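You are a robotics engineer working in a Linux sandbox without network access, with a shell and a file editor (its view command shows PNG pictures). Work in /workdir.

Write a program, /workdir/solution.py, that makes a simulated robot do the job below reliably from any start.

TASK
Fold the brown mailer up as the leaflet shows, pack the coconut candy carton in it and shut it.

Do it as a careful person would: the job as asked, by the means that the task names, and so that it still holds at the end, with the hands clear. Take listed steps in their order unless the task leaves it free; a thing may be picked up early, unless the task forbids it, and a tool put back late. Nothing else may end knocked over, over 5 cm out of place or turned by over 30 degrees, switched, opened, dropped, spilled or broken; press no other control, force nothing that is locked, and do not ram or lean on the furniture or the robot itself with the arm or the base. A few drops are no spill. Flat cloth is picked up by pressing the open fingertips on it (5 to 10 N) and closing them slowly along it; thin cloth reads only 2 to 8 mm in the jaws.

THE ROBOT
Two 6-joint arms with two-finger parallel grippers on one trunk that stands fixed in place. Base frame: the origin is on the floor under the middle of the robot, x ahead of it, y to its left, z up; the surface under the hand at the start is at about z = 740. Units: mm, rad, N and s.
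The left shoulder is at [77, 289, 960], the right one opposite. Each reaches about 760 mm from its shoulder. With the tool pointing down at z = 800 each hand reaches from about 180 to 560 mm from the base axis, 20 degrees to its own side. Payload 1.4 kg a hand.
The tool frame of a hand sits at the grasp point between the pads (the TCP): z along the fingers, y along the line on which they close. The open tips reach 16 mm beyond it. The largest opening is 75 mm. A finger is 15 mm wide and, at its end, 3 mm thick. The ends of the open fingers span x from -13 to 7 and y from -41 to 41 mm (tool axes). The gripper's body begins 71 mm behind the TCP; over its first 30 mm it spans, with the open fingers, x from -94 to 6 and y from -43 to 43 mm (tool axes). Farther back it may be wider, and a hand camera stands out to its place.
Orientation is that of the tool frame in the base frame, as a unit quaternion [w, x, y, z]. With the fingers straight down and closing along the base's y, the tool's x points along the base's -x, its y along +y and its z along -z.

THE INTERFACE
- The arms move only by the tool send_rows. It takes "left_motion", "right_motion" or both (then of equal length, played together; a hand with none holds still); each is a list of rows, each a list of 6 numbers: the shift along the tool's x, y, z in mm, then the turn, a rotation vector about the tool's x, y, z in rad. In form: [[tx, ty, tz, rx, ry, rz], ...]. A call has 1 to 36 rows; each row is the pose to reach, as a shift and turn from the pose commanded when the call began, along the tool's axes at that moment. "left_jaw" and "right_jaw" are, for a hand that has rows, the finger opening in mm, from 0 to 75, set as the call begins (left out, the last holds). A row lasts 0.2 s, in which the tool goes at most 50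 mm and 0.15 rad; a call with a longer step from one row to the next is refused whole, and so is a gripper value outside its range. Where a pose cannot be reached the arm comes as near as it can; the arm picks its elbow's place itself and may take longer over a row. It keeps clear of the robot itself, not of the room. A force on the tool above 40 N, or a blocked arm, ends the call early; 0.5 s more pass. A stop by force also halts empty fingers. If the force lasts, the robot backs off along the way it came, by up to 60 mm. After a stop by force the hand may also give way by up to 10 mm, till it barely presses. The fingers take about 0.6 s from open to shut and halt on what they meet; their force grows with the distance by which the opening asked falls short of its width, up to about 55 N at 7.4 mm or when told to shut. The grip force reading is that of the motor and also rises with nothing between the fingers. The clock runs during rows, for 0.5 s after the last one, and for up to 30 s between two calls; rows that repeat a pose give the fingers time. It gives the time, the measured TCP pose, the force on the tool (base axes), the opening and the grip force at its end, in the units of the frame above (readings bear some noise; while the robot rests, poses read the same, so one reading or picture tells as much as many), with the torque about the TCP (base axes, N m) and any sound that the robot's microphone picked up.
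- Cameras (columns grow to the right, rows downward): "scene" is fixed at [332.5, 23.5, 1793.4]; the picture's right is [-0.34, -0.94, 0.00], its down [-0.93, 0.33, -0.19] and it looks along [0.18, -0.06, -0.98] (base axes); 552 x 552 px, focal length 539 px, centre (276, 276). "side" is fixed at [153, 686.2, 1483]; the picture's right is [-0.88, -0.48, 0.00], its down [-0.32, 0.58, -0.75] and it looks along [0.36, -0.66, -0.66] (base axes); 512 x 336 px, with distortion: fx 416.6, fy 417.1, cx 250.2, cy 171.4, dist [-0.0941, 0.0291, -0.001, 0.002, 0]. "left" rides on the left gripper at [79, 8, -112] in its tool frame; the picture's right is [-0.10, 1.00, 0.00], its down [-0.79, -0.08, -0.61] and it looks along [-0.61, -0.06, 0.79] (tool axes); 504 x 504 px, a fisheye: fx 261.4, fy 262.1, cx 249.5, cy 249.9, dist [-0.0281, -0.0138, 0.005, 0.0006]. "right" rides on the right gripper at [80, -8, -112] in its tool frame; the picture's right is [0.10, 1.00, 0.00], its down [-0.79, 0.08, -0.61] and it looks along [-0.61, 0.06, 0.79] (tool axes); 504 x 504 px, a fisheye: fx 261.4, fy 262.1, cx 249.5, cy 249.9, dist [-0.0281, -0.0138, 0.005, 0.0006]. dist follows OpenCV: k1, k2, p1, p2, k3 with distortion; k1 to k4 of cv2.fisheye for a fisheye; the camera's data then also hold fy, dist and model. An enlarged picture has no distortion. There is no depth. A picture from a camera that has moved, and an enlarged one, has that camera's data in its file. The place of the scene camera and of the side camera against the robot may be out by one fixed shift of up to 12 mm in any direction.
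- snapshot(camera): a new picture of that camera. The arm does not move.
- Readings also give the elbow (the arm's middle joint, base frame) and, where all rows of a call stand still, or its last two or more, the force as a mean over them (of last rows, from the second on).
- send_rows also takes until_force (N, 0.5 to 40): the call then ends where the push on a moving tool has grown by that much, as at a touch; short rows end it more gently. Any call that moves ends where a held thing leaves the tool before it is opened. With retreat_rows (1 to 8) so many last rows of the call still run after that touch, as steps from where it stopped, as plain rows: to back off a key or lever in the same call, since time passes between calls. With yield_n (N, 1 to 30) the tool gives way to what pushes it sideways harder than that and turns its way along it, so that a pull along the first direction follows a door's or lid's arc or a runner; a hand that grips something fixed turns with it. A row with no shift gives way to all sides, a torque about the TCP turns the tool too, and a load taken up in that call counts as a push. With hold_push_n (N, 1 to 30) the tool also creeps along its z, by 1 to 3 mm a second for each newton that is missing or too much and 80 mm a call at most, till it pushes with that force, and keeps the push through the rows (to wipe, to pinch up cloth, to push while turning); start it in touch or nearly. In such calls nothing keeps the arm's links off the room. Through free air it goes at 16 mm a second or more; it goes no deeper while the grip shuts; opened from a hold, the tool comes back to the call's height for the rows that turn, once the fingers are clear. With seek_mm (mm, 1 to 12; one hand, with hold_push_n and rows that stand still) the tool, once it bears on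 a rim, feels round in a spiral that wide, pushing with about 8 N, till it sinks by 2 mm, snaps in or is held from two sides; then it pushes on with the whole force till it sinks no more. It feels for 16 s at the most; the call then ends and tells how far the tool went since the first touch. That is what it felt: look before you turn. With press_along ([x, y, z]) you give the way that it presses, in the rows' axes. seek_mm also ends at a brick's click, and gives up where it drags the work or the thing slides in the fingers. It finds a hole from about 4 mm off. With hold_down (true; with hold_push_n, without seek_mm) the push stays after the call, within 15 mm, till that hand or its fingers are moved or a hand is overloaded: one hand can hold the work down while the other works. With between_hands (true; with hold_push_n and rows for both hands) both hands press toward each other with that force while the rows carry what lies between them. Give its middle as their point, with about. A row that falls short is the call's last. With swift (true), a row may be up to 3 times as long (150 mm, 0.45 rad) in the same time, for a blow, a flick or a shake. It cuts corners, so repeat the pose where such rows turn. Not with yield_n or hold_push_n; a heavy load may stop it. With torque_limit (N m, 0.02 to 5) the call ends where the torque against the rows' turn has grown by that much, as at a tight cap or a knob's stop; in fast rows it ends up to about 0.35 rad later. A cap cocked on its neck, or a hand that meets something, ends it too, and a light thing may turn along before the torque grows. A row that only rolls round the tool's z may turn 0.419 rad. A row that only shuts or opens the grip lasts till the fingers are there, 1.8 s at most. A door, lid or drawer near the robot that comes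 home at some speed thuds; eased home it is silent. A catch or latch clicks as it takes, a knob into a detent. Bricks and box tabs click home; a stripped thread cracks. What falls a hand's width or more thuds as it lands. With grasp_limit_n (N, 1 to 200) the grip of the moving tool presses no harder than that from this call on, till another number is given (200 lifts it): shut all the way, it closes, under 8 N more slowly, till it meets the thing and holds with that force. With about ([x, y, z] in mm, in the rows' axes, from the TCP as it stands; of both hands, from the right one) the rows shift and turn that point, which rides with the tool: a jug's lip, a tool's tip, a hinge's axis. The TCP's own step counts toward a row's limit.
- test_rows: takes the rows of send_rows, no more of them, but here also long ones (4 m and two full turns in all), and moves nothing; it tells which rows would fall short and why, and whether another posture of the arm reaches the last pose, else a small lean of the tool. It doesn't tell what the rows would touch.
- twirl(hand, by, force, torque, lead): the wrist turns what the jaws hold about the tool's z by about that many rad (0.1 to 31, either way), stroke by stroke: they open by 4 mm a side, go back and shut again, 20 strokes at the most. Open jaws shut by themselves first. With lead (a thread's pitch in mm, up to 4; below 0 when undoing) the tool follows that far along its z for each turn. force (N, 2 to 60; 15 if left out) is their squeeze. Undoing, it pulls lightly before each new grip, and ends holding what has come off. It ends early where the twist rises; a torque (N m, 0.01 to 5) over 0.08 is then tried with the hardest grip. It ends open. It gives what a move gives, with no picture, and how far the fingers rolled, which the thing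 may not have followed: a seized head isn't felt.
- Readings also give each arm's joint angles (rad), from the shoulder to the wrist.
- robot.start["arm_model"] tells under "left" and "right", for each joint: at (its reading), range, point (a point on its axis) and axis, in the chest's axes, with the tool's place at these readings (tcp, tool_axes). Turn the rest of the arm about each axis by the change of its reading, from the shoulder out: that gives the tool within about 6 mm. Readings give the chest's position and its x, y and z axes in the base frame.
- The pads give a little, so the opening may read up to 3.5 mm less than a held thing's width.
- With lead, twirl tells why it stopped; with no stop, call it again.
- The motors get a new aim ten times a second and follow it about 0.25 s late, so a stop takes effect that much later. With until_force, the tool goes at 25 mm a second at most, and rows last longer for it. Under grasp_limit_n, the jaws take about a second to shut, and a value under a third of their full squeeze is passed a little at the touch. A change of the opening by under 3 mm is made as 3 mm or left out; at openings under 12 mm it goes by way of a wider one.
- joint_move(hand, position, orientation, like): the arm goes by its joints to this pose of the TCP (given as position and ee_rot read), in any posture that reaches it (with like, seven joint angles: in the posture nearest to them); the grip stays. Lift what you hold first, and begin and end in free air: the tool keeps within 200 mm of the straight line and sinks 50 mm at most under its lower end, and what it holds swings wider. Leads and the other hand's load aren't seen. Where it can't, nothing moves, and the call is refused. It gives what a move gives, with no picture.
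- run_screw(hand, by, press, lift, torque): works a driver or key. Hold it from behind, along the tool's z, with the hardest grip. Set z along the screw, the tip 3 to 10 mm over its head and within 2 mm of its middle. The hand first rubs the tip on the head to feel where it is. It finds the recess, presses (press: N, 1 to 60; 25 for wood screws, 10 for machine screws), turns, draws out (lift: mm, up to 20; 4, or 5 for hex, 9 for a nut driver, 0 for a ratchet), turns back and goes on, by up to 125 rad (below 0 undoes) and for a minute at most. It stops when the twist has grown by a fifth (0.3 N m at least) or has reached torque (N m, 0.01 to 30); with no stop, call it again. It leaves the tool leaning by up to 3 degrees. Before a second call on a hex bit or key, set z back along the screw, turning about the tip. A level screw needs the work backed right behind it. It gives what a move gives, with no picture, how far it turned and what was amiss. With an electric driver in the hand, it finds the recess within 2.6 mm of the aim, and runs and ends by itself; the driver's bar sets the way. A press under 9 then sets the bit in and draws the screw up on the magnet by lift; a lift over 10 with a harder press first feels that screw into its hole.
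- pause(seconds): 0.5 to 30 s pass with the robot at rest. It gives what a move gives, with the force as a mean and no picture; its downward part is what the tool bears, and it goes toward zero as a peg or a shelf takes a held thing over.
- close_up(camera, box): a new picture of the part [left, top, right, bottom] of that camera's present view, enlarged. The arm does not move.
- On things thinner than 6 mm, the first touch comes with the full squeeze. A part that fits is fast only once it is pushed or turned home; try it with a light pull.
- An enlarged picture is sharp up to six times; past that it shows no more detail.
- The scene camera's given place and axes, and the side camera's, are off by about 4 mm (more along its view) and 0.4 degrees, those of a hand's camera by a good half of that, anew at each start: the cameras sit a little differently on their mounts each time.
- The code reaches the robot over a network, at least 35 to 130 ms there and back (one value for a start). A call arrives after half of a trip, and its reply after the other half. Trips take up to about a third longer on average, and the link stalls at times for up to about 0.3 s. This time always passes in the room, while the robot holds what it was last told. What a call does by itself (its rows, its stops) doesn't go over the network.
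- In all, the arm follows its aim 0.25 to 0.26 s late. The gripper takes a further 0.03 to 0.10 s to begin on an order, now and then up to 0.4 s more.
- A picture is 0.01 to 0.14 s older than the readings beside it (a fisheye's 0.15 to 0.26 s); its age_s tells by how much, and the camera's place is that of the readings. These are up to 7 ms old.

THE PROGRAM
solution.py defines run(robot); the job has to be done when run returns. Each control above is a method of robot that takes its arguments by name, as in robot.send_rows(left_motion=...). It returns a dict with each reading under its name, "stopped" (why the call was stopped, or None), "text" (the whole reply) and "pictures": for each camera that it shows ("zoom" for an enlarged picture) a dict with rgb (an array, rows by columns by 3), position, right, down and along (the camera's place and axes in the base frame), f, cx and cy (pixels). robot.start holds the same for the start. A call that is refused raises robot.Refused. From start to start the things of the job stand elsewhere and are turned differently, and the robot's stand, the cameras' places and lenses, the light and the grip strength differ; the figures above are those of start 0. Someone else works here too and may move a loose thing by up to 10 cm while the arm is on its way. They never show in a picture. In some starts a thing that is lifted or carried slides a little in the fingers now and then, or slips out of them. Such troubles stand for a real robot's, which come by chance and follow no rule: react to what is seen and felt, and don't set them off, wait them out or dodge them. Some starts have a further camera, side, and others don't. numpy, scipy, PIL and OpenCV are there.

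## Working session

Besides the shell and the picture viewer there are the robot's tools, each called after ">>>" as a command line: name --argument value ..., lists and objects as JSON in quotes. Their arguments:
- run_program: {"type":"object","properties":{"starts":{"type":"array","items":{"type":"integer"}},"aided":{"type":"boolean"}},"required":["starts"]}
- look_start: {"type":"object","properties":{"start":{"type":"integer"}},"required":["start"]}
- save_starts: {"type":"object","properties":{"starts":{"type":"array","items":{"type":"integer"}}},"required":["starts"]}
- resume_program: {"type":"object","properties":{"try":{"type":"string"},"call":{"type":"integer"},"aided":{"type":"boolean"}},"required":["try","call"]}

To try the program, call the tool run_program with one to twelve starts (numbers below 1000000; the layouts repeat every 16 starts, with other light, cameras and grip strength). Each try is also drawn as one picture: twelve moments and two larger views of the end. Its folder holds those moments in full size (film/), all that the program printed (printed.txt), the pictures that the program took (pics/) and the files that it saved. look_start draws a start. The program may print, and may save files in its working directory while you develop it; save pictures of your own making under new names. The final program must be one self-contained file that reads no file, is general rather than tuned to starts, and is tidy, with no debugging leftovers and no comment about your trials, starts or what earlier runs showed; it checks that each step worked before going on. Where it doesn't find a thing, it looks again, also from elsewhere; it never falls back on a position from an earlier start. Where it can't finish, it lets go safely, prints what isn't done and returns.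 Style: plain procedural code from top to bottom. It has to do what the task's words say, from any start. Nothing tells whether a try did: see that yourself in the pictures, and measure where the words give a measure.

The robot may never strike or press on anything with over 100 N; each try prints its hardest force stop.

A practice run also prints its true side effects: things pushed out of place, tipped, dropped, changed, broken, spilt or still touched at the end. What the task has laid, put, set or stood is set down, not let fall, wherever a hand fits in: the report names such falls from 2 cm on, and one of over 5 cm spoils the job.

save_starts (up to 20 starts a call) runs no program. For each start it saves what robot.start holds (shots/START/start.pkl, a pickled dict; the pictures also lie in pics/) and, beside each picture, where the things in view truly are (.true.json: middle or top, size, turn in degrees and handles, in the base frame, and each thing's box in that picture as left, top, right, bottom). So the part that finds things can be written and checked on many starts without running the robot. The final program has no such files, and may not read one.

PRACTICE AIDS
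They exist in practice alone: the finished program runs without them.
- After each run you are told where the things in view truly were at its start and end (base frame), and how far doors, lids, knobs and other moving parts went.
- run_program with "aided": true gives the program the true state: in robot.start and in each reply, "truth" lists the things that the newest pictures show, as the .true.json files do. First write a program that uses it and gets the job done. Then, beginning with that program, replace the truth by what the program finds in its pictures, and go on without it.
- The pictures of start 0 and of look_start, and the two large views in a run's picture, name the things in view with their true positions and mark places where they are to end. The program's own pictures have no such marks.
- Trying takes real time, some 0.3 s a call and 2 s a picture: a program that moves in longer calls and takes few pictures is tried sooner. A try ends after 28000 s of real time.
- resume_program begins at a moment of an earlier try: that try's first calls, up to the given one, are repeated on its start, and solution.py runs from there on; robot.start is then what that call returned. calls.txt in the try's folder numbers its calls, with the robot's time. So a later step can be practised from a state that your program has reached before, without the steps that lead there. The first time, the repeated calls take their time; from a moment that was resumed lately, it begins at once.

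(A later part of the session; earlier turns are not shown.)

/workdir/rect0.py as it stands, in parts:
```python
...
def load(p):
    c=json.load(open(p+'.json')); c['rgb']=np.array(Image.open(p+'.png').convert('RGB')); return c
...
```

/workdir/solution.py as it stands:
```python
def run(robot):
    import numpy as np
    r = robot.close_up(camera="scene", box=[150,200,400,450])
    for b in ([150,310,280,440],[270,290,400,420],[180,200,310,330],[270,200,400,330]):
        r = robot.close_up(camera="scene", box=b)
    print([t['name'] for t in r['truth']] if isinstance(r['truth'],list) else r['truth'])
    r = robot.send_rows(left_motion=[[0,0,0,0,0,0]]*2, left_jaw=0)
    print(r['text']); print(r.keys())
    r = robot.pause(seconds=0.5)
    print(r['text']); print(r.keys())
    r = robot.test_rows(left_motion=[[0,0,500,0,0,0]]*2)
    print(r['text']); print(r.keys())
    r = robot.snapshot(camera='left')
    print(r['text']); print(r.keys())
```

View /workdir/v/rect.png

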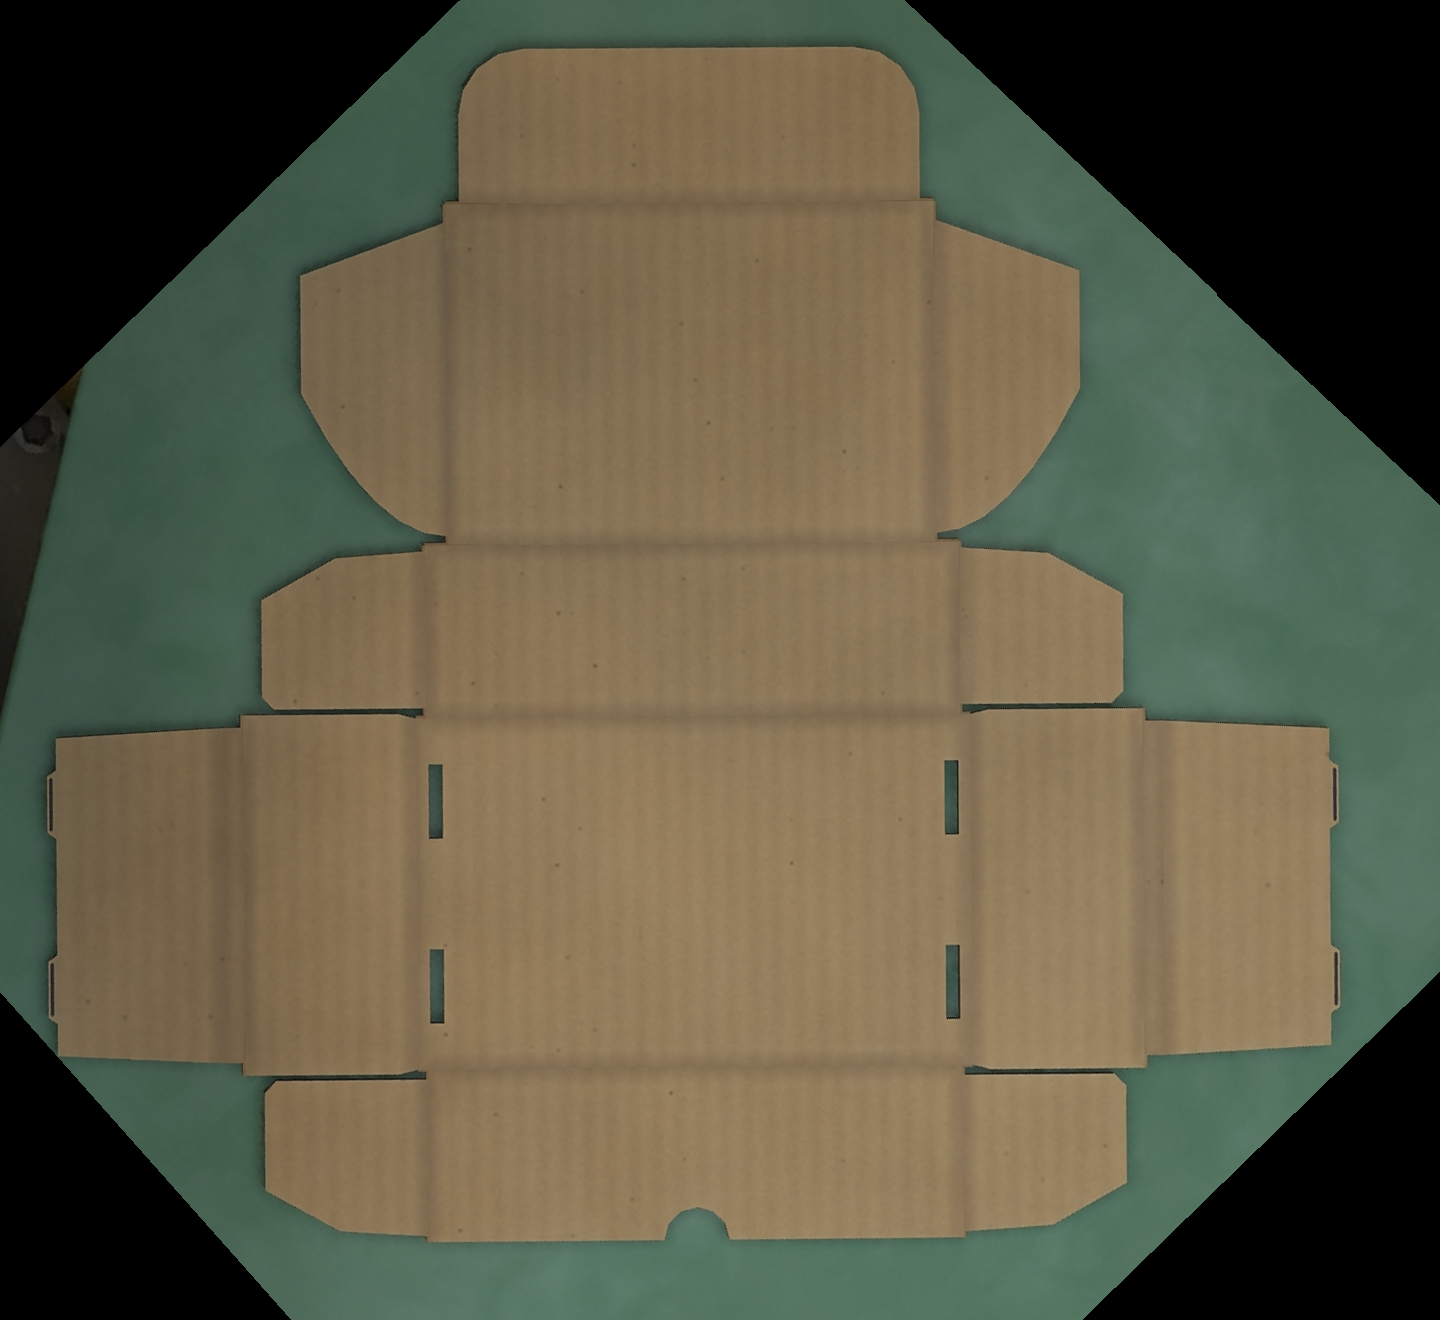

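```bash
cd /workdir; cat > lib0.py <<'EOF'
import numpy as np, pickle
from scipy.spatial.transform import Rotation as Rot
S = {}
HANDS = ("left", "right")
def mat(p, R):
    T = np.eye(4); T[:3,:3] = R; T[:3,3] = p; return T
def rv(v): return Rot.from_rotvec(v).as_matrix()
def unrv(R): return Rot.from_matrix(R).as_rotvec()
def read(r, h):
    q = r[h+"_ee_rot"]
    return mat(r[h+"_position"], Rot.from_quat([q[1],q[2],q[3],q[0]]).as_matrix())
DOWN = np.diag([-1.,1,-1])
def down(yaw=0, pitch=0, roll=0):
    return rv([0,0,np.radians(yaw)]) @ rv([0,-np.radians(pitch),0]) @ rv([np.radians(roll),0,0]) @ DOWN
def begin(robot):
    S['robot']=robot; S['r']=robot.start; S['log']=[]
    S['cmd']={h:read(robot.start,h) for h in HANDS}
def between(A,B,s):
    return mat(A[:3,3]+(B[:3,3]-A[:3,3])*s, A[:3,:3]@rv(unrv(A[:3,:3].T@B[:3,:3])*s))
def steps(A,B,mm,rad):
    return max(1,int(np.ceil(max(np.linalg.norm(B[:3,3]-A[:3,3])/mm, np.linalg.norm(unrv(A[:3,:3].T@B[:3,:3]))/rad))))
def play(paths, jaw={}, **kw):
    n=max(len(p) for p in paths.values())
    for i in range(0,n,36):
        a=dict(kw)
        for h,p in paths.items():
            p=list(p)+[p[-1]]*(n-len(p)); p=p[i:i+36]
            I=np.linalg.inv(S['cmd'][h])
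            a[h+'_motion']=[[float(v) for v in np.r_[(I@T)[:3,3],unrv((I@T)[:3,:3])]] for T in p]
            if h in jaw: a[h+'_jaw']=jaw[h]
            S['cmd'][h]=p[-1]
        r=S['robot'].send_rows(**a); S['r']=r
        if r['stopped']:
            print('stopped',r['stopped']); break
    return r
def line(A,Bs,mm=30,rad=0.12):
    out=[]
    for B in Bs:
        n=steps(A,B,mm,rad); out+=[between(A,B,(k+1)/n) for k in range(n)]; A=B
    return out
def go(h,*Bs,mm=30,rad=0.12,jaw=None,**kw):
    return play({h:line(S['cmd'][h],Bs,mm,rad)},{} if jaw is None else {h:jaw},**kw)
def err(h):
    A=S['cmd'][h];B=read(S['r'],h)
    return np.round(B[:3,3]-A[:3,3],1), np.round(np.degrees(unrv(B[:3,:3]@A[:3,:3].T)),1)
def angles(r=None):
    r=r or S['r']
    return {t['name'][13:]:t['now'] for t in r.get('truth',[]) if 'now' in t}
EOF
cat > exp.py <<'EOF'
def run(robot):
    import os
    print(os.getcwd())
    begin(robot)
    log=[]
    def shot(h):
        r=robot.snapshot(camera=h)
        log.append(dict(h=h,cmd=S['cmd'][h],r={k:v for k,v in S['r'].items() if k!='pictures'},pic=r['pictures'][h]))
    for h,sg in (('left',1),('right',-1)):
        o='right' if h=='left' else 'left'
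        go(o,mat([300,-sg*380,980],down(0)))
        for (x,y,z,yaw,pi,ro) in [(350,100,900,0,0,0),(450,100,900,0,0,0),(450,0,850,0,0,0),(350,0,800,0,0,0),(450,-80,800,0,0,0),(450,150,800,-45,0,0),(450,100,800,-90,0,0),(450,100,800,-90,30,0),(450,0,800,-90,-20,0),(400,0,820,0,30,0),(400,50,820,0,0,30),(400,50,820,0,0,-30),(400,50,820,45,0,0),(520,50,820,0,20,0),(350,100,900,0,0,0),(350,100,800,0,0,0),(350,100,900,0,0,0)]:
            r=go(h,mat([x,sg*y,z],down(sg*yaw,pi,sg*ro)))
            print(h,(x,y,z,yaw,pi,ro),*err(h),r[h+'_wrist_force'],r['time'])
            shot(h)
        go(h,mat([300,sg*380,980],down(0)))
    pickle.dump(log,open('cal.pkl','wb'))
EOF
cat lib0.py exp.py > solution.py
```

```text
(no output)
```

>>> run_program --starts '[11]' --aided true

```text
start 11: the program ran to its end; ended at 81 s after 72 calls; force stops 0; side effects: none; picture: runs/004_start11/film.png
truly, at the start (base frame, mm): brown mailer middle [443.0, 19.0, 741.0], turned -85.0 degrees; coconut candy carton middle [644.0, -161.0, 756.0], turned 1.0 degrees; brown mailer inside top [447.0, 19.0, 743.0], turned -85.0 degrees; brown mailer right front ear middle [367.0, -105.0, 741.0], turned to -0.0 degrees (shut 90.0, open 0.0); brown mailer left front ear middle [346.0, 126.0, 741.0], turned to -0.0 degrees (shut 90.0, open 0.0); brown mailer right wall top middle [456.0, -136.0, 741.0], turned to 0.0 degrees (shut 90.0, open 0.0); brown mailer right inner wall middle [459.0, -167.0, 741.0], turned to 0.0 degrees (shut 90.0, open 0.0); brown mailer left outer wall middle [432.0, 141.0, 741.0], turned to -0.0 degrees (shut 90.0, open 0.0); brown mailer right outer wall middle [454.0, -103.0, 741.0], turned to -0.0 degrees (shut 90.0, open 0.0); brown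 mailer left wall top middle [429.0, 173.0, 741.0], turned to 0.0 degrees (shut 90.0, open 0.0); brown mailer left inner wall middle [426.0, 204.0, 741.0], turned to 0.0 degrees (shut 90.0, open 0.0); brown mailer front wall middle [355.0, 11.0, 741.0], turned to -0.0 degrees (shut 90.0, open 0.0); brown mailer left back ear middle [519.0, 142.0, 741.0], turned to 0.0 degrees (shut 90.0, open 0.0); brown mailer right back ear middle [539.0, -89.0, 741.0], turned to 0.0 degrees (shut 90.0, open 0.0); brown mailer back wall middle [530.0, 26.0, 741.0], turned to -0.0 degrees (shut 90.0, open 0.0); brown mailer left lid wing middle [608.0, 137.0, 741.0], turned to 0.0 degrees (shut 90.0, open 0.0)
truly, at the end (base frame, mm): brown mailer middle [443.0, 19.0, 741.0], turned -85.0 degrees; coconut candy carton middle [644.0, -161.0, 756.0], turned 1.0 degrees; brown mailer inside top [447.0, 19.0, 743.0], turned -85.0 degrees; brown mailer left inner wall middle [426.0, 204.0, 741.0], turned to 0.0 degrees (shut 90.0, open 0.0); brown mailer left wall top middle [429.0, 173.0, 741.0], turned to 0.0 degrees (shut 90.0, open 0.0); brown mailer left front ear middle [346.0, 126.0, 741.0], turned to -0.0 degrees (shut 90.0, open 0.0); brown mailer right inner wall middle [459.0, -167.0, 741.0], turned to 0.0 degrees (shut 90.0, open 0.0); brown mailer left outer wall middle [432.0, 141.0, 741.0], turned to -0.0 degrees (shut 90.0, open 0.0); brown mailer right front ear middle [367.0, -105.0, 741.0], turned to -0.0 degrees (shut 90.0, open 0.0); brown mailer right wall top middle [456.0, -136.0, 741.0], turned to 0.0 degrees (shut 90.0, open 0.0); brown mailer right outer wall middle [454.0, -103.0, 741.0], turned to -0.0 degrees (shut 90.0, open 0.0); cross pin middle [661.0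, -432.0, 754.0], turned -90.0 degrees; cross pin middle [661.0, -396.0, 754.0], turned -90.0 degrees; cross pin middle [661.0, -468.0, 754.0], turned -90.0 degrees; brown mailer left back ear middle [519.0, 142.0, 741.0], turned to 0.0 degrees (shut 90.0, open 0.0); cross pin middle [661.0, -504.0, 754.0], turned -90.0 degrees
truly, parts that move: brown mailer right front ear turns from 90 (shut) to 0 (open) degrees: -0 at the start, -0 to -0 on the way, -0 at the end; brown mailer left front ear turns from 90 (shut) to 0 (open) degrees: -0 at the start, -0 to -0 on the way, -0 at the end; brown mailer right wall top turns from 90 (shut) to 0 (open) degrees: 0 at the start, 0 to 0 on the way, 0 at the end; brown mailer right inner wall turns from 90 (shut) to 0 (open) degrees: 0 at the start, 0 to 0 on the way, 0 at the end; brown mailer left outer wall turns from 90 (shut) to 0 (open) degrees: -0 at the start, -0 to -0 on the way, -0 at the end; brown mailer right outer wall turns from 90 (shut) to 0 (open) degrees: -0 at the start, -0 to -0 on the way, -0 at the end; brown mailer left wall top turns from 90 (shut) to 0 (open) degrees: 0 at the start, 0 to 0 on the way, 0 at the end; brown mailer left inner wall turns from 90 (shut) to 0 (open) degrees: 0 at the start, 0 to 0 on the way, 0 at the end
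0, -90, 0, 0) [-32.5  41.   -1.9] [0.3 1.3 2.3] [5.6, -3.2, -1.7] 14.9
left (450, 100, 800, -90, 30, 0) [-34.   45.7  -4. ] [2.8 2.  1.1] [6.0, -0.7, -1.4] 16.7
left (450, 0, 800, -90, -20, 0) [-20.2  25.8   4.4] [-4.9 -1.7 -0.8] [-4.7, 4.2, 0.9] 19.1
left (400, 0, 820, 0, 30, 0) [-33.9  43.9  -1.8] [ 1.5  2.6 -2.1] [5.2, -4.2, -1.3] 22.9
left (400, 50, 820, 0, 0, 30) [-26.3  30.3   5.8] [-3.  -2.  -0.5] [-5.4, 4.0, 0.0] 25.0
left (400, 50, 820, 0, 0, -30) [-33.5  44.   -3.3] [2.5 1.7 1.1] [4.6, -1.6, -2.4] 27.7
left (400, 50, 820, 45, 0, 0) [-25.9  36.3  13.7] [-2.3 -1.8 -1.9] [-5.0, 4.0, 0.9] 30.1
left (520, 50, 820, 0, 20, 0) [-35.9  36.9  14.4] [-1.1  0.5  1.2] [-6.5, 3.9, 0.7] 32.6
left (350, 100, 900, 0, 0, 0) [-19.8  40.5   2.9] [ 0.3 -1.3 -0.2] [5.1, -1.3, 0.9] 34.8
left (350, 100, 800, 0, 0, 0) [-29.1  42.8  15.3] [ 0.7 -0.5 -0.2] [-0.5, 0.0, 2.3] 36.4
left (350, 100, 900, 0, 0, 0) [-25.   42.   -2.5] [ 0.5 -0.8 -0.2] [-0.1, 0.3, -1.8] 38.0
right (350, 100, 900, 0, 0, 0) [-5.8 -3.7  2.1] [0.3 0.7 1.4] [-4.6, -2.4, -1.3] 44.2
right (450, 100, 900, 0, 0, 0) [5.1 7.4 4.7] [ 1.6 -2.2 -0.8] [-7.9, -2.3, -2.4] 45.8
right (450, 0, 850, 0, 0, 0) [  2.2 -13.   15.4] [ 1.5 -1.5  0.9] [-0.5, -0.3, 0.3] 47.4
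right (350, 0, 800, 0, 0, 0) [-11.8 -24.7  -4.3] [-2.1  3.1  1. ] [5.0, 4.9, -2.3] 48.9
right (450, -80, 800, 0, 0, 0) [-18.4 -27.   19.5] [ 3.4 -3.3  0.3] [-4.1, -3.5, 1.2] 50.5
right (450, 150, 800, -45, 0, 0) [-36.4 -36.1  -1.8] [-0.6  2.1 -2.7] [5.6, 2.3, -1.6] 52.9
right (450, 100, 800, -90, 0, 0) [-32.4 -40.7  -3.6] [-0.6  1.4 -2.3] [5.7, 3.3, -2.3] 55.1
right (450, 100, 800, -90, 30, 0) [-32.3 -45.7  -3.4] [-2.7  1.7 -1.2] [5.3, 1.7, -2.4] 56.9
right (450, 0, 800, -90, -20, 0) [-20.5 -27.    5.3] [ 4.7 -1.5  0.9] [-4.6, -5.3, -0.3] 59.2
right (400, 0, 820, 0, 30, 0) [-32.8 -42.4  -3.2] [-1.8  2.3  2.1] [5.1, 3.8, -1.6] 63.0
right (400, 50, 820, 0, 0, 30) [-25.5 -31.1   5.1] [ 2.8 -1.4  0.9] [-4.8, -5.2, 0.0] 65.2
right (400, 50, 820, 0, 0, -30) [-31.7 -44.6  -3.9] [-3.2  1.9 -1.3] [4.9, 2.3, -1.3] 67.8
right (400, 50, 820, 45, 0, 0) [-26.1 -35.8  11.5] [ 2.2 -1.8  2. ] [-4.8, -3.4, 0.6] 70.2
right (520, 50, 820, 0, 20, 0) [-37.3 -36.8  11.2] [ 1.   0.9 -1.8] [-7.0, -3.3, 1.1] 72.6
right (350, 100, 900, 0, 0, 0) [-17.9 -39.2   2.1] [-0.1 -1.8  0.5] [4.3, 0.2, 1.4] 74.8
right (350, 100, 800, 0, 0, 0) [-27.2 -41.8  12.7] [-0.7 -0.2  0.2] [-0.1, -0.9, 1.1] 76.3
right (350, 100, 900, 0, 0, 0) [-25.6 -41.   -5.5] [-0.5 -0.5  0.3] [-0.3, -0.8, -2.0] 77.9
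```

```bash
cd /workdir; head -9 runs/004_start11/printed.txt; ls runs/004_start11; python3 -c "
import pickle,numpy as np
L=pickle.load(open('runs/004_start11/cal.pkl','rb'))
for l in L[:8]:
    r=l['r'];print([k for k in r if k[:5] not in ('left_','right')], r['left_joint angles'])
print(L[4]['r']['text'])
"
```

```text
/workdir/runs/004_start11
left (350, 100, 900, 0, 0, 0) [-4.1  5.2  3.2] [-0.1  1.1 -0.2] [-0.5, 1.5, 1.2] 4.1
left (450, 100, 900, 0, 0, 0) [ 5.5 -7.5  4.8] [-1.6 -2.3  0.8] [-6.5, 3.0, -1.9] 5.6
left (450, 0, 850, 0, 0, 0) [12.   7.7 10.6] [-2.8 -3.4 -0.9] [-4.6, 3.8, -1.5] 7.2
left (350, 0, 800, 0, 0, 0) [-7.7 23.8 -1.4] [ 1.7  3.  -0.8] [5.2, -3.5, -2.3] 8.8
left (450, -80, 800, 0, 0, 0) [-17.5  27.8  16.5] [-3.3 -3.1 -0.2] [-3.6, 2.6, 1.5] 10.4
left (450, 150, 800, -45, 0, 0) [-36.2  38.   -2.7] [0.6 2.1 2.7] [6.1, -2.6, -2.5] 12.8
left (450, 100, 800, -90, 0, 0) [-32.5  41.   -1.9] [0.3 1.3 2.3] [5.6, -3.2, -1.7] 14.9
left (450, 100, 800, -90, 30, 0) [-34.   45.7  -4. ] [2.8 2.  1.1] [6.0, -0.7, -1.4] 16.7
cal.pkl
calls.txt
film
film.png
pics
printed.txt
solution.py
['stopped', 'text', 'time', "left joints allow a turn about the tool's z of", 'chest position', 'chest axes', 'truth'] [0.529, 0.473, 0.0, 1.546, 1.138, 1.56, 0.525]
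['stopped', 'text', 'time', "left joints allow a turn about the tool's z of", 'chest position', 'chest axes', 'truth'] [0.436, 0.874, 0.0, 0.869, 1.351, 1.562, 0.45]
['stopped', 'text', 'time', 'left hand out of reach, approached as far as the arm can', "left joints allow a turn about the tool's z of", 'chest position', 'chest axes', 'truth'] [0.579, 1.232, 0.0, 0.36, 1.473, 1.562, 0.562]
['stopped', 'text', 'time', "left joints allow a turn about the tool's z of", 'chest position', 'chest axes', 'truth'] [0.7, 0.817, 0.0, 1.422, 0.962, 1.56, 0.686]
['stopped', 'text', 'time', 'left hand out of reach, approached as far as the arm can', "left joints allow a turn about the tool's z of", 'chest position', 'chest axes', 'truth'] [0.698, 1.335, 0.0, 0.328, 1.398, 1.56, 0.696]
['stopped', 'text', 'time', "left joints allow a turn about the tool's z of", 'chest position', 'chest axes', 'truth'] [0.349, 0.74, 0.0, 1.562, 0.878, 1.567, -0.389]
['stopped', 'text', 'time', "left joints allow a turn about the tool's z of", 'chest position', 'chest axes', 'truth'] [0.511, 0.728, 0.0, 1.574, 0.862, 1.566, -1.021]
['stopped', 'text', 'time', "left joints allow a turn about the tool's z of", 'chest position', 'chest axes', 'truth'] [0.314, 0.572, 0.0, 1.848, 0.586, 1.114, -1.197]
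time: 10.4
left_position: [432.5, -52.2, 816.5]
left_ee_rot: [0.027, 0.002, 0.999, -0.029]
left_wrist_force: [-3.6, 2.6, 1.5]
left_wrist_torque: [-0.02, -0.01, -0.01]
left_finger_gap: 75.0
left_grip_force: 0.0
left_joint angles: [0.698, 1.335, 0.0, 0.328, 1.398, 1.56, 0.696]
left_elbow: [272.0, 121.9, 1021.0]
left hand out of reach, approached as far as the arm can: row 4 (row 4: the arm can't take that pose from this posture; short by 9.0 mm and 0.0 rad)
right_position: [295.2, -377.4, 979.8]
right_ee_rot: [-0.008, 0.003, 1.0, 0.003]
right_wrist_force: [-4.0, 1.4, -2.8]
right_wrist_torque: [-0.01, 0.07, -0.03]
right_finger_gap: 75.0
right_grip_force: 0.0
right_joint angles: [-0.272, 0.08, 0.0, 1.745, 1.332, 1.569, -0.265]
right_elbow: [100.1, -310.8, 1222.9]
left joints allow a turn about the tool's z of: [0.0, -1.222]
chest position: [-0.1, 0.0, 960.2]
chest axes: [[1.0, 0.0, 0.0], [0.0, 1.0, 0.0], [0.0, 0.0, 1.0]]
```

```bash
cd /workdir; cat > kin.py <<'EOF'
import numpy as np,pickle
from lib0 import *
J=[0,1,3,4,5,6]
def arm(start,h):
    m=start['arm_model'][h]; c=np.array(start['chest position'])
    return dict(at=np.array(m['at'])[J],rng=np.array(m['range'])[J],pt=np.array(m['point'])[J]+c,ax=np.array([a/np.linalg.norm(a) for a in np.array(m['axis'])[J]]),T=mat(np.array(m['tcp'])+c,Rot.from_matrix(np.array(m['tool_axes']).T).as_matrix()))
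def rod(a,t):
    K=np.array([[0,-a[2],a[1]],[a[2],0,-a[0]],[-a[1],a[0],0]]); return np.eye(3)+np.sin(t)*K+(1-np.cos(t))*K@K
def fk(A,q,full=False):
    R=np.eye(3);p=np.zeros(3);P=[];W=[]
    for i in range(6):
        P.append(R@A['pt'][i]+p);W.append(R@A['ax'][i])
        Ri=rod(A['ax'][i],q[i]-A['at'][i]); p=p+R@(A['pt'][i]-Ri@A['pt'][i]); R=R@Ri
    T=mat(p,R)@A['T']
    if full:
        P=np.array(P);W=np.array(W)
        return T,np.vstack([np.cross(W,T[:3,3]-P).T,W.T]),P,W
    return T
def ik(A,T,q,n=30):
    q=np.array(q,float)
    for _ in range(n):
        F,Jm,_,_=fk(A,q,True); e=np.r_[T[:3,3]-F[:3,3],200*unrv(T[:3,:3]@F[:3,:3].T)]
        if np.linalg.norm(e)<0.01: break
        Jm[3:]*=200
        d=np.linalg.solve(Jm.T@Jm+4*np.eye(6),Jm.T@e); d*=min(1,0.4/np.abs(d).max())
        q=np.clip(q+d,A['rng'][:,0],A['rng'][:,1])
    return q,np.linalg.norm(e)
if __name__=='__main__':
    st=pickle.load(open('shots/11/start.pkl','rb'))
    L=pickle.load(open('runs/004_start11/cal.pkl','rb'))
    np.set_printoptions(suppress=True,precision=2,linewidth=150)
    for l in L[:17]:
        h=l['h'];A=arm(st,h);q=np.array(l['r'][h+'_joint angles'])[J];T=read(l['r'],h);F=fk(A,q)
        print(F[:3,3]-T[:3,3],np.degrees(unrv(F[:3,:3]@T[:3,:3].T)),np.degrees(q-ik(A,l['cmd'],q)[0]), [k for k in l['r'] if 'reach' in k])
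    A=arm(st,'left');T,Jm,P,W=fk(A,[0,0,np.pi/2,np.pi/2-0.035,np.pi/2,0],True);print(T,P,W,A['rng'],sep='\n')
EOF
python3 kin.py
```

```text
[ 0.13 -0.07  0.49] [ 0.02 -0.07  0.01] [-0.6  -0.63  0.29  1.23 -0.62 -0.82] []
[-0.03  0.49  0.2 ] [-0.02  0.04 -0.01] [ 0.24 -1.27  0.84 -2.29 -0.5   1.05] []
[-0.2  -0.17 -0.13] [-0.04  0.02 -0.07] [-1.48  0.69 -4.29 -0.28 -0.5  -2.45] ['left hand out of reach, approached as far as the arm can']
[-0.31 -0.15  0.03] [-0.02  0.03  0.02] [-1.82 -1.14  3.11  1.43 -0.62 -2.62] []
[0.25 0.31 0.62] [-0.12 -0.05  0.09] [-1.21  0.16 -6.13  3.31 -0.62 -1.33] ['left hand out of reach, approached as far as the arm can']
[-0.17  0.31  0.29] [-0.02  0.03  0.03] [-3.26 -7.7  15.12 -5.22 -0.21 -0.54] []
[0.28 0.35 0.34] [ 0.09 -0.05 -0.04] [-2.74 -8.78 16.53 -6.47 -0.27 -0.51] []
[0.21 0.07 0.66] [-0.01 -0.03 -0.04] [-3.67 -6.28 10.97 -0.44  1.52 -3.21] []
[ 0.03  0.31 -0.22] [-0.05  0.13  0.03] [-1.01 -1.68  0.    6.11 -1.99 -2.17] []
[-0.21  0.07  0.08] [ 0.09 -0.    0.01] [-1.47 -8.55 13.66 -3.28 -1.91 -3.26] []
[-0.33 -0.42  0.49] [ 0.05  0.01 -0.1 ] [ -0.83 -18.4   35.47  -9.91  -0.47  -1.83] []
[ 0.08 -0.3   0.32] [ 0.03 -0.01 -0.03] [-3.49 -6.85 11.8  -1.08  1.18 -3.03] []
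[-0.08  0.43 -0.18] [ 0.08 -0.03 -0.01] [ -3.15 -11.4   15.94  -7.21  -1.19  -5.06] []
[0.23 0.15 0.39] [ 0.03 -0.07  0.07] [ -2.25 -13.72  21.48  -7.95  -1.44  -0.58] []
[-0.29 -0.   -0.25] [0.07 0.04 0.07] [-3.52 -8.94 11.92 -3.87  0.93 -3.69] []
[-0.09  0.1   0.18] [0.04 0.1  0.06] [ -3.23 -10.3   12.62  -2.31   0.81  -3.4 ] []
[ 0.13 -0.14  0.17] [ 0.01 -0.06  0.01] [-3.41 -9.34 13.69 -4.9   0.81 -3.63] []
[[  -1.     -0.      0.04  289.39]
 [  -0.      1.      0.    299.97]
 [  -0.04    0.     -1.   1042.53]
 [   0.      0.      0.      1.  ]]
[[  59.9   300.    919.3 ]
 [  79.86  299.98  960.2 ]
 [  79.94  299.98 1224.17]
 [ 324.88  300.01 1284.22]
 [ 366.99  300.02 1211.6 ]
 [ 328.71  299.98 1174.99]]
[[ 0.    0.   -1.  ]
 [-0.    1.    0.  ]
 [-0.    1.   -0.  ]
 [-0.    1.    0.  ]
 [ 1.    0.    0.04]
 [-0.04 -0.    1.  ]]
[[-2.58  3.02]
 [-1.54  2.06]
 [ 0.03  3.05]
 [-1.54  1.54]
 [ 0.03  3.11]
 [-2.06  2.06]]
```

```bash
cd /workdir; cat > vis0.py <<'EOF'
import numpy as np, cv2
from scipy.optimize import least_squares
from scipy import ndimage
from lib0 import *
HALF=[(0,-105.3),(5.3,-106.8),(9.2,-110.7),(10.6,-116),(89.5,-116),(91,-114),(119,-112.3),(143.7,-98.5),(143.7,-66),(139.5,-61.8),
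      (139.5,-60),(150.7,-60),(151,-56),(212.2,-52.8),(212.2,-43),(215.3,-40),(215.3,-21),(212.2,-18.5),(212.2,18.5),(215.3,21),(215.3,40),(212.2,43),(212.2,52.8),(151,56),(150.7,60),(139.5,60),
      (139.5,61.8),(143.7,66),(143.7,98.5),(119,112.3),(91,114),(89,117),(89,120),(96.5,124),(104.5,130.5),(114,142),(126,161),(130,167.5),(130,205.7),(82.5,223.3),(82,230),(77,231),(77,259),(75.5,267),(70.5,275),(63.5,279.5),(55.5,281.3),(0,281.3)]
OUT=np.array(HALF+[(-x,y) for x,y in HALF[-2:0:-1]],float)
def samples(poly,step=4,closed=True):
    P=[];N=[]
    for a,b in zip(poly,np.roll(poly,-1,0)):
        L=np.linalg.norm(b-a)
        if L<7: continue
        n=max(1,int((L-3)/step)); t=(b-a)/L
        for s in np.linspace(2,L-2,n+2)[1:-1]: P.append(a+t*s);N.append([t[1],-t[0]])
    return np.array(P),np.array(N)
def campose(c): return mat(c['position'],Rot.from_matrix(np.array([c['right'],c['down'],c['along']]).T).as_matrix())
def project(c,P,T=None):
    T=campose(c) if T is None else T
    d=(P-T[:3,3])@T[:3,:3]
    m=c.get('model'); 
    if m=='fisheye':
        r=np.hypot(d[...,0],d[...,1])+1e-9; th=np.arctan2(r,d[...,2]); k=c['dist']; t2=th*th
        s=th*(1+t2*(k[0]+t2*(k[1]+t2*(k[2]+t2*k[3]))))/r; x=d[...,0]*s;y=d[...,1]*s
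    else:
        z=np.maximum(d[...,2],1e-3);x=d[...,0]/z;y=d[...,1]/z
        if m=='radial':
            k1,k2,p1,p2,k3=c['dist'];r2=x*x+y*y;s=1+r2*(k1+r2*(k2+r2*k3))
            x,y=x*s+2*p1*x*y+p2*(r2+2*x*x),y*s+p1*(r2+2*y*y)+2*p2*x*y
    return np.stack([c['cx']+c['f']*x,c['cy']+c.get('fy',c['f'])*y],-1)-0.5
def redness(rgb):
    f=cv2.GaussianBlur(rgb.astype(np.float32),(0,0),0.6); return (f[...,0]-f[...,1])/(f.sum(-1)+30)
def grab(im,uv): return ndimage.map_coordinates(im,[uv[...,1],uv[...,0]],order=1,mode='nearest')
def fit_cam(c,B,T0,reach=(30,20,12,6,3,3)):
    P,N=samples(OUT); P3=np.c_[P,np.full(len(P),1.5)]@B[:3,:3].T+B[:3,3]; N3=np.c_[N,np.zeros(len(P))]@B[:3,:3].T
    s=redness(c['rgb']); T=T0; H,W=s.shape
    def pose(x): return mat(T0[:3,3]+x[:3],rv(x[3:]/300)@T0[:3,:3])
    x=np.zeros(6)
    for w in reach:
        uv=project(c,P3,T); t3=np.cross([0,0,1],N3); t=project(c,P3+t3,T)-uv; n=np.stack([t[:,1],-t[:,0]],1); n/=np.linalg.norm(n,axis=1)[:,None]
        n*=np.sign(np.sum(n*(project(c,P3+N3,T)-uv),1))[:,None]
        o=np.arange(-w-3,w+3.01,0.5); v=grab(s,uv[:,None]+n[:,None]*o[None,:,None])
        g=v[:,:-8]-v[:,8:]; good=(v[:,:-8]>0.03)&(v[:,8:]<-0.04); g2=np.where(good,v[:,2:-6]-v[:,6:-2],0); k=g2.argmax(1); i=np.arange(len(k))
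        ok=(g2[i,k]>0.06)&(uv>3).all(1)&(uv<W-4).all(1)&(k>0)&(k<g2.shape[1]-1)
        k=np.clip(k,1,g2.shape[1]-2); gg=v[:,2:-6]-v[:,6:-2]; a,b,cc=gg[i,k-1],gg[i,k],gg[i,k+1]
        d=o[4:-4][k]+0.5*np.clip(0.5*(a-cc)/(a-2*b+cc-1e-9),-1,1); tgt=uv+n*d[:,None]
        f=lambda x: np.r_[np.sum((project(c,P3[ok],pose(x))-tgt[ok])*n[ok],1),x*(0.1 if w>10 else 0.005)]
        x=least_squares(f,x,loss='cauchy',f_scale=max(0.5,w/5)).x; T=pose(x)
    e=f(x)[:-6]
    return T,ok.sum(),np.median(np.abs(e))
def draw(c,P,T=None,col=(255,0,255),im=None,k=1):
    im=cv2.resize(c['rgb'],None,fx=k,fy=k,interpolation=cv2.INTER_CUBIC) if im is None else im
    for u in project(c,P,T): cv2.circle(im,(int(round((u[0]+.5)*k-.5)),int(round((u[1]+.5)*k-.5))),1,col,-1)
    return im
EOF
cat > cal1.py <<'EOF'
from vis0 import *; from kin import *
from PIL import Image
np.set_printoptions(suppress=True,precision=1,linewidth=170)
st=pickle.load(open('shots/11/start.pkl','rb'))
L=pickle.load(open('runs/004_start11/cal.pkl','rb'))
B=mat([443,19,741.4],rv([0,0,np.radians(-85)]))
ims=[];res=[]
for l in L:
    c=l['pic'];h=l['h'];T0=campose(c);T,n,e=fit_cam(c,B,T0)
    W=read(l['r'],h);X=np.linalg.inv(W)@T0;Wt=T@np.linalg.inv(X)
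    print(h,n,round(e,2),Wt[:3,3]-W[:3,3],np.degrees(unrv(Wt[:3,:3]@W[:3,:3].T)),'tool',np.degrees(unrv(W[:3,:3].T@Wt[:3,:3])),np.degrees(np.array(l['r'][h+'_joint angles'])[J]).round(), X[:3,3])
    P,N=samples(OUT); P3=np.c_[P,np.full(len(P),1.5)]@B[:3,:3].T+B[:3,3]
    ims.append(draw(c,P3,T)); res.append((h,l['r'],Wt,n,e))
pickle.dump(res,open('cal1.pkl','wb'))
Image.fromarray(np.vstack([np.hstack(ims[i:i+4]) for i in (0,4,8)])).save('v/a.png')
EOF
python3 cal1.py
```

```text
left 180 0.16 [ 4.5  5.3 -5. ] [ 1.7  1.4 -3.2] tool [-1.8  1.4  3.1] [30. 27. 89. 65. 89. 30.] [  79.     6.1 -111.3]
left 223 0.17 [ 8.1 -3.1 -9.3] [ 0.5 -0.8 -2.9] tool [-0.4 -0.7  3. ] [25. 50. 50. 77. 89. 26.] [  81.     8.7 -114.4]
left 194 0.2 [ -3.9   8.3 -19.3] [ 2.7  2.3 -3.4] tool [-2.5  2.5  3.5] [33. 71. 21. 84. 89. 32.] [  79.3    6.9 -112.1]
left 104 0.19 [15.8  1.6  0.7] [ 0.8  0.1 -3.5] tool [-1.  -0.   3.5] [40. 47. 81. 55. 89. 39.] [  78.1    5.  -110.4]
left 145 0.13 [  6.6   5.  -16.2] [ 1.  -0.2 -3.1] tool [-0.8 -0.1  3.1] [40. 76. 19. 80. 89. 40.] [  83.4   10.6 -111.4]
left 92 0.12 [ 1.8 -3.5 -6.1] [ 1.2  1.4 -1.3] tool [0.  1.9 1.2] [ 20.  42.  89.  50.  90. -22.] [  79.3   10.2 -111.2]
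left 142 0.15 [ 2.  -0.2 -7.4] [ 1.6  0.7 -1.6] tool [0.6 1.7 1.5] [ 29.  42.  90.  49.  90. -58.] [  78.9    9.5 -111.9]
left 173 0.16 [ 0.3 -0.2 -7.3] [ 3.   0.1 -2.3] tool [1.  3.1 1.9] [ 18.  33. 106.  34.  64. -69.] [  77.8    9.2 -109.6]
left 109 0.16 [ 12.2  -8.4 -12.2] [-1.4 -0.7 -3.4] tool [-1.6 -1.5  3.1] [ 45.  73.  33.  83. 102. -45.] [  82.5    4.4 -114.9]
left 193 0.19 [ 6.8  8.  -8.9] [ 4.1  1.6 -4.1] tool [-1.7  1.7  5.6] [ 44.  27. 111.  22. 109.  38.] [  78.9    4.5 -110.9]
left 143 0.2 [14.3 -2.9 -9.3] [-0.3 -0.2 -3.1] tool [ 0.4 -1.6  2.7] [ 40.  55.  63.  78. 112.  43.] [  81.5   10.2 -114.5]
left 112 0.17 [ 4.9  1.4 -9.7] [ 2.4  0.1 -2.5] tool [-2.5  1.1  2.1] [ 20.  32. 108.  31.  64.  24.] [  79.3    7.2 -111.9]
left 178 0.23 [ 8.3  2.2 -5.7] [ 0.2 -0.3 -4.5] tool [ 0.1 -0.1  4.5] [ 27.  31. 100.  47.  89.  70.] [  80.3    7.4 -110.7]
left 165 0.17 [ 2.4  1.6 -8. ] [ 2.   1.1 -2.2] tool [-1.2  1.1  2.7] [27. 43. 79. 40. 98. 27.] [  79.     8.  -111.8]
left 195 0.17 [ 9.8  2.3 -7.3] [ 1.4  0.3 -3.1] tool [-1.3  0.3  3.2] [ 27.  19. 100.  60.  91.  27.] [  80.3    7.  -111.9]
left 108 0.13 [ 5.   6.6 -3.5] [ 1.9  2.2 -3.1] tool [-1.9  2.2  3.2] [ 28.  26. 112.  42.  91.  28.] [  77.8    6.2 -110.3]
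left 187 0.15 [12.5  0.1 -9.4] [ 0.9 -0.4 -3.1] tool [-0.8 -0.5  3.1] [ 28.  18. 102.  59.  91.  27.] [  81.1    7.9 -113.6]
right 186 0.13 [ 4.7  1.1 -3.9] [ 0.2 -0.2  0.4] tool [-0.2 -0.2 -0.4] [31. 27. 89. 64. 89. 29.] [  79.4   -6.1 -111.9]
right 227 0.19 [ 6.5  7.  -3.6] [ 0.7 -1.5 -0.4] tool [-0.7 -1.5  0.4] [25. 50. 50. 77. 89. 26.] [  81.1   -8.7 -113.6]
right 199 0.15 [ 3.7  1.9 -2.8] [ 0.3 -0.4 -0. ] tool [-0.3 -0.4  0. ] [33. 70. 21. 87. 90. 32.] [  79.5   -7.5 -111.4]
right 106 0.2 [ 2.3 -2.9 -2.6] [-1.   1.3 -0.1] tool [1.  1.4 0.1] [40. 47. 83. 54. 89. 39.] [  77.9   -5.7 -110.9]
right 153 0.21 [11.9  8.8 -2.1] [ 1.8 -2.2 -0.3] tool [-1.7 -2.2  0.2] [40. 76. 19. 80. 90. 40.] [  82.2   -9.9 -114.2]
right 103 0.16 [-0.5  8.8 -1.3] [-0.5  1.  -2.3] tool [-0.3  1.   2.3] [ 20.  42.  89.  50.  90. -22.] [  79.2  -10.6 -111.3]
right 157 0.2 [-0.8  3.  -2.7] [-0.3 -0.2 -1.7] tool [0.2 0.3 1.7] [ 29.  42.  90.  50.  90. -58.] [  78.8   -9.3 -111.9]
right 202 0.22 [-2.5  1.3 -1.4] [-2.2  0.2 -0.6] tool [0.2 2.2 0.7] [ 18.  33. 106.  33.  64. -69.] [  78.3   -9.6 -109.7]
right 141 0.11 [ 9.6 12.7 -8.4] [ 3.2 -2.2 -0. ] tool [ 2.1 -3.1  0.7] [ 45.  73.  34.  83. 102. -45.] [  82.3   -4.8 -115.5]
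right 207 0.2 [ 3.  -0.7 -2.5] [-0.8  1.   1.2] tool [ 0.1  1.  -1.5] [ 44.  27. 111.  22. 109.  38.] [  78.8   -5.2 -111. ]
right 162 0.15 [ 8.2  6.  -8.6] [ 1.4 -1.5 -0.2] tool [-1.4 -1.2  0.8] [ 40.  56.  63.  78. 112.  43.] [  81.1  -10.5 -115. ]
right 110 0.18 [ 2.4 -1.3 -2.7] [-2.4  0.5 -0.6] tool [2.4 0.1 0.8] [ 20.  32. 107.  32.  65.  24.] [  79.    -7.5 -111.3]
right 160 0.16 [ 7.4  1.6 -1.2] [ 1.2 -1.2  1.1] tool [-1.7  0.  -1.1] [ 28.  31. 100.  47.  89.  71.] [  80.1   -7.5 -111.1]
right 188 0.19 [-0.5  3.6 -1.3] [ 0.6  0.4 -1.2] tool [-0.2  0.4  1.4] [27. 43. 80. 40. 98. 28.] [  78.9   -9.  -111.3]
right 208 0.18 [10.2  3.2 -4.6] [ 0.2 -1.  -0.3] tool [-0.2 -1.   0.3] [ 28.  19. 100.  59.  91.  27.] [  80.8   -7.9 -112.1]
right 185 0.2 [ 2.8  0.2 -0.6] [-0.6  0.6 -0.5] tool [0.6 0.7 0.4] [ 28.  27. 112.  42.  91.  27.] [  77.8   -6.8 -110.4]
right 197 0.19 [11.6  5.6 -5.7] [ 0.5 -1.4 -0.4] tool [-0.5 -1.4  0.4] [ 28.  19. 102.  59.  91.  27.] [  81.4   -8.3 -113.7]
```

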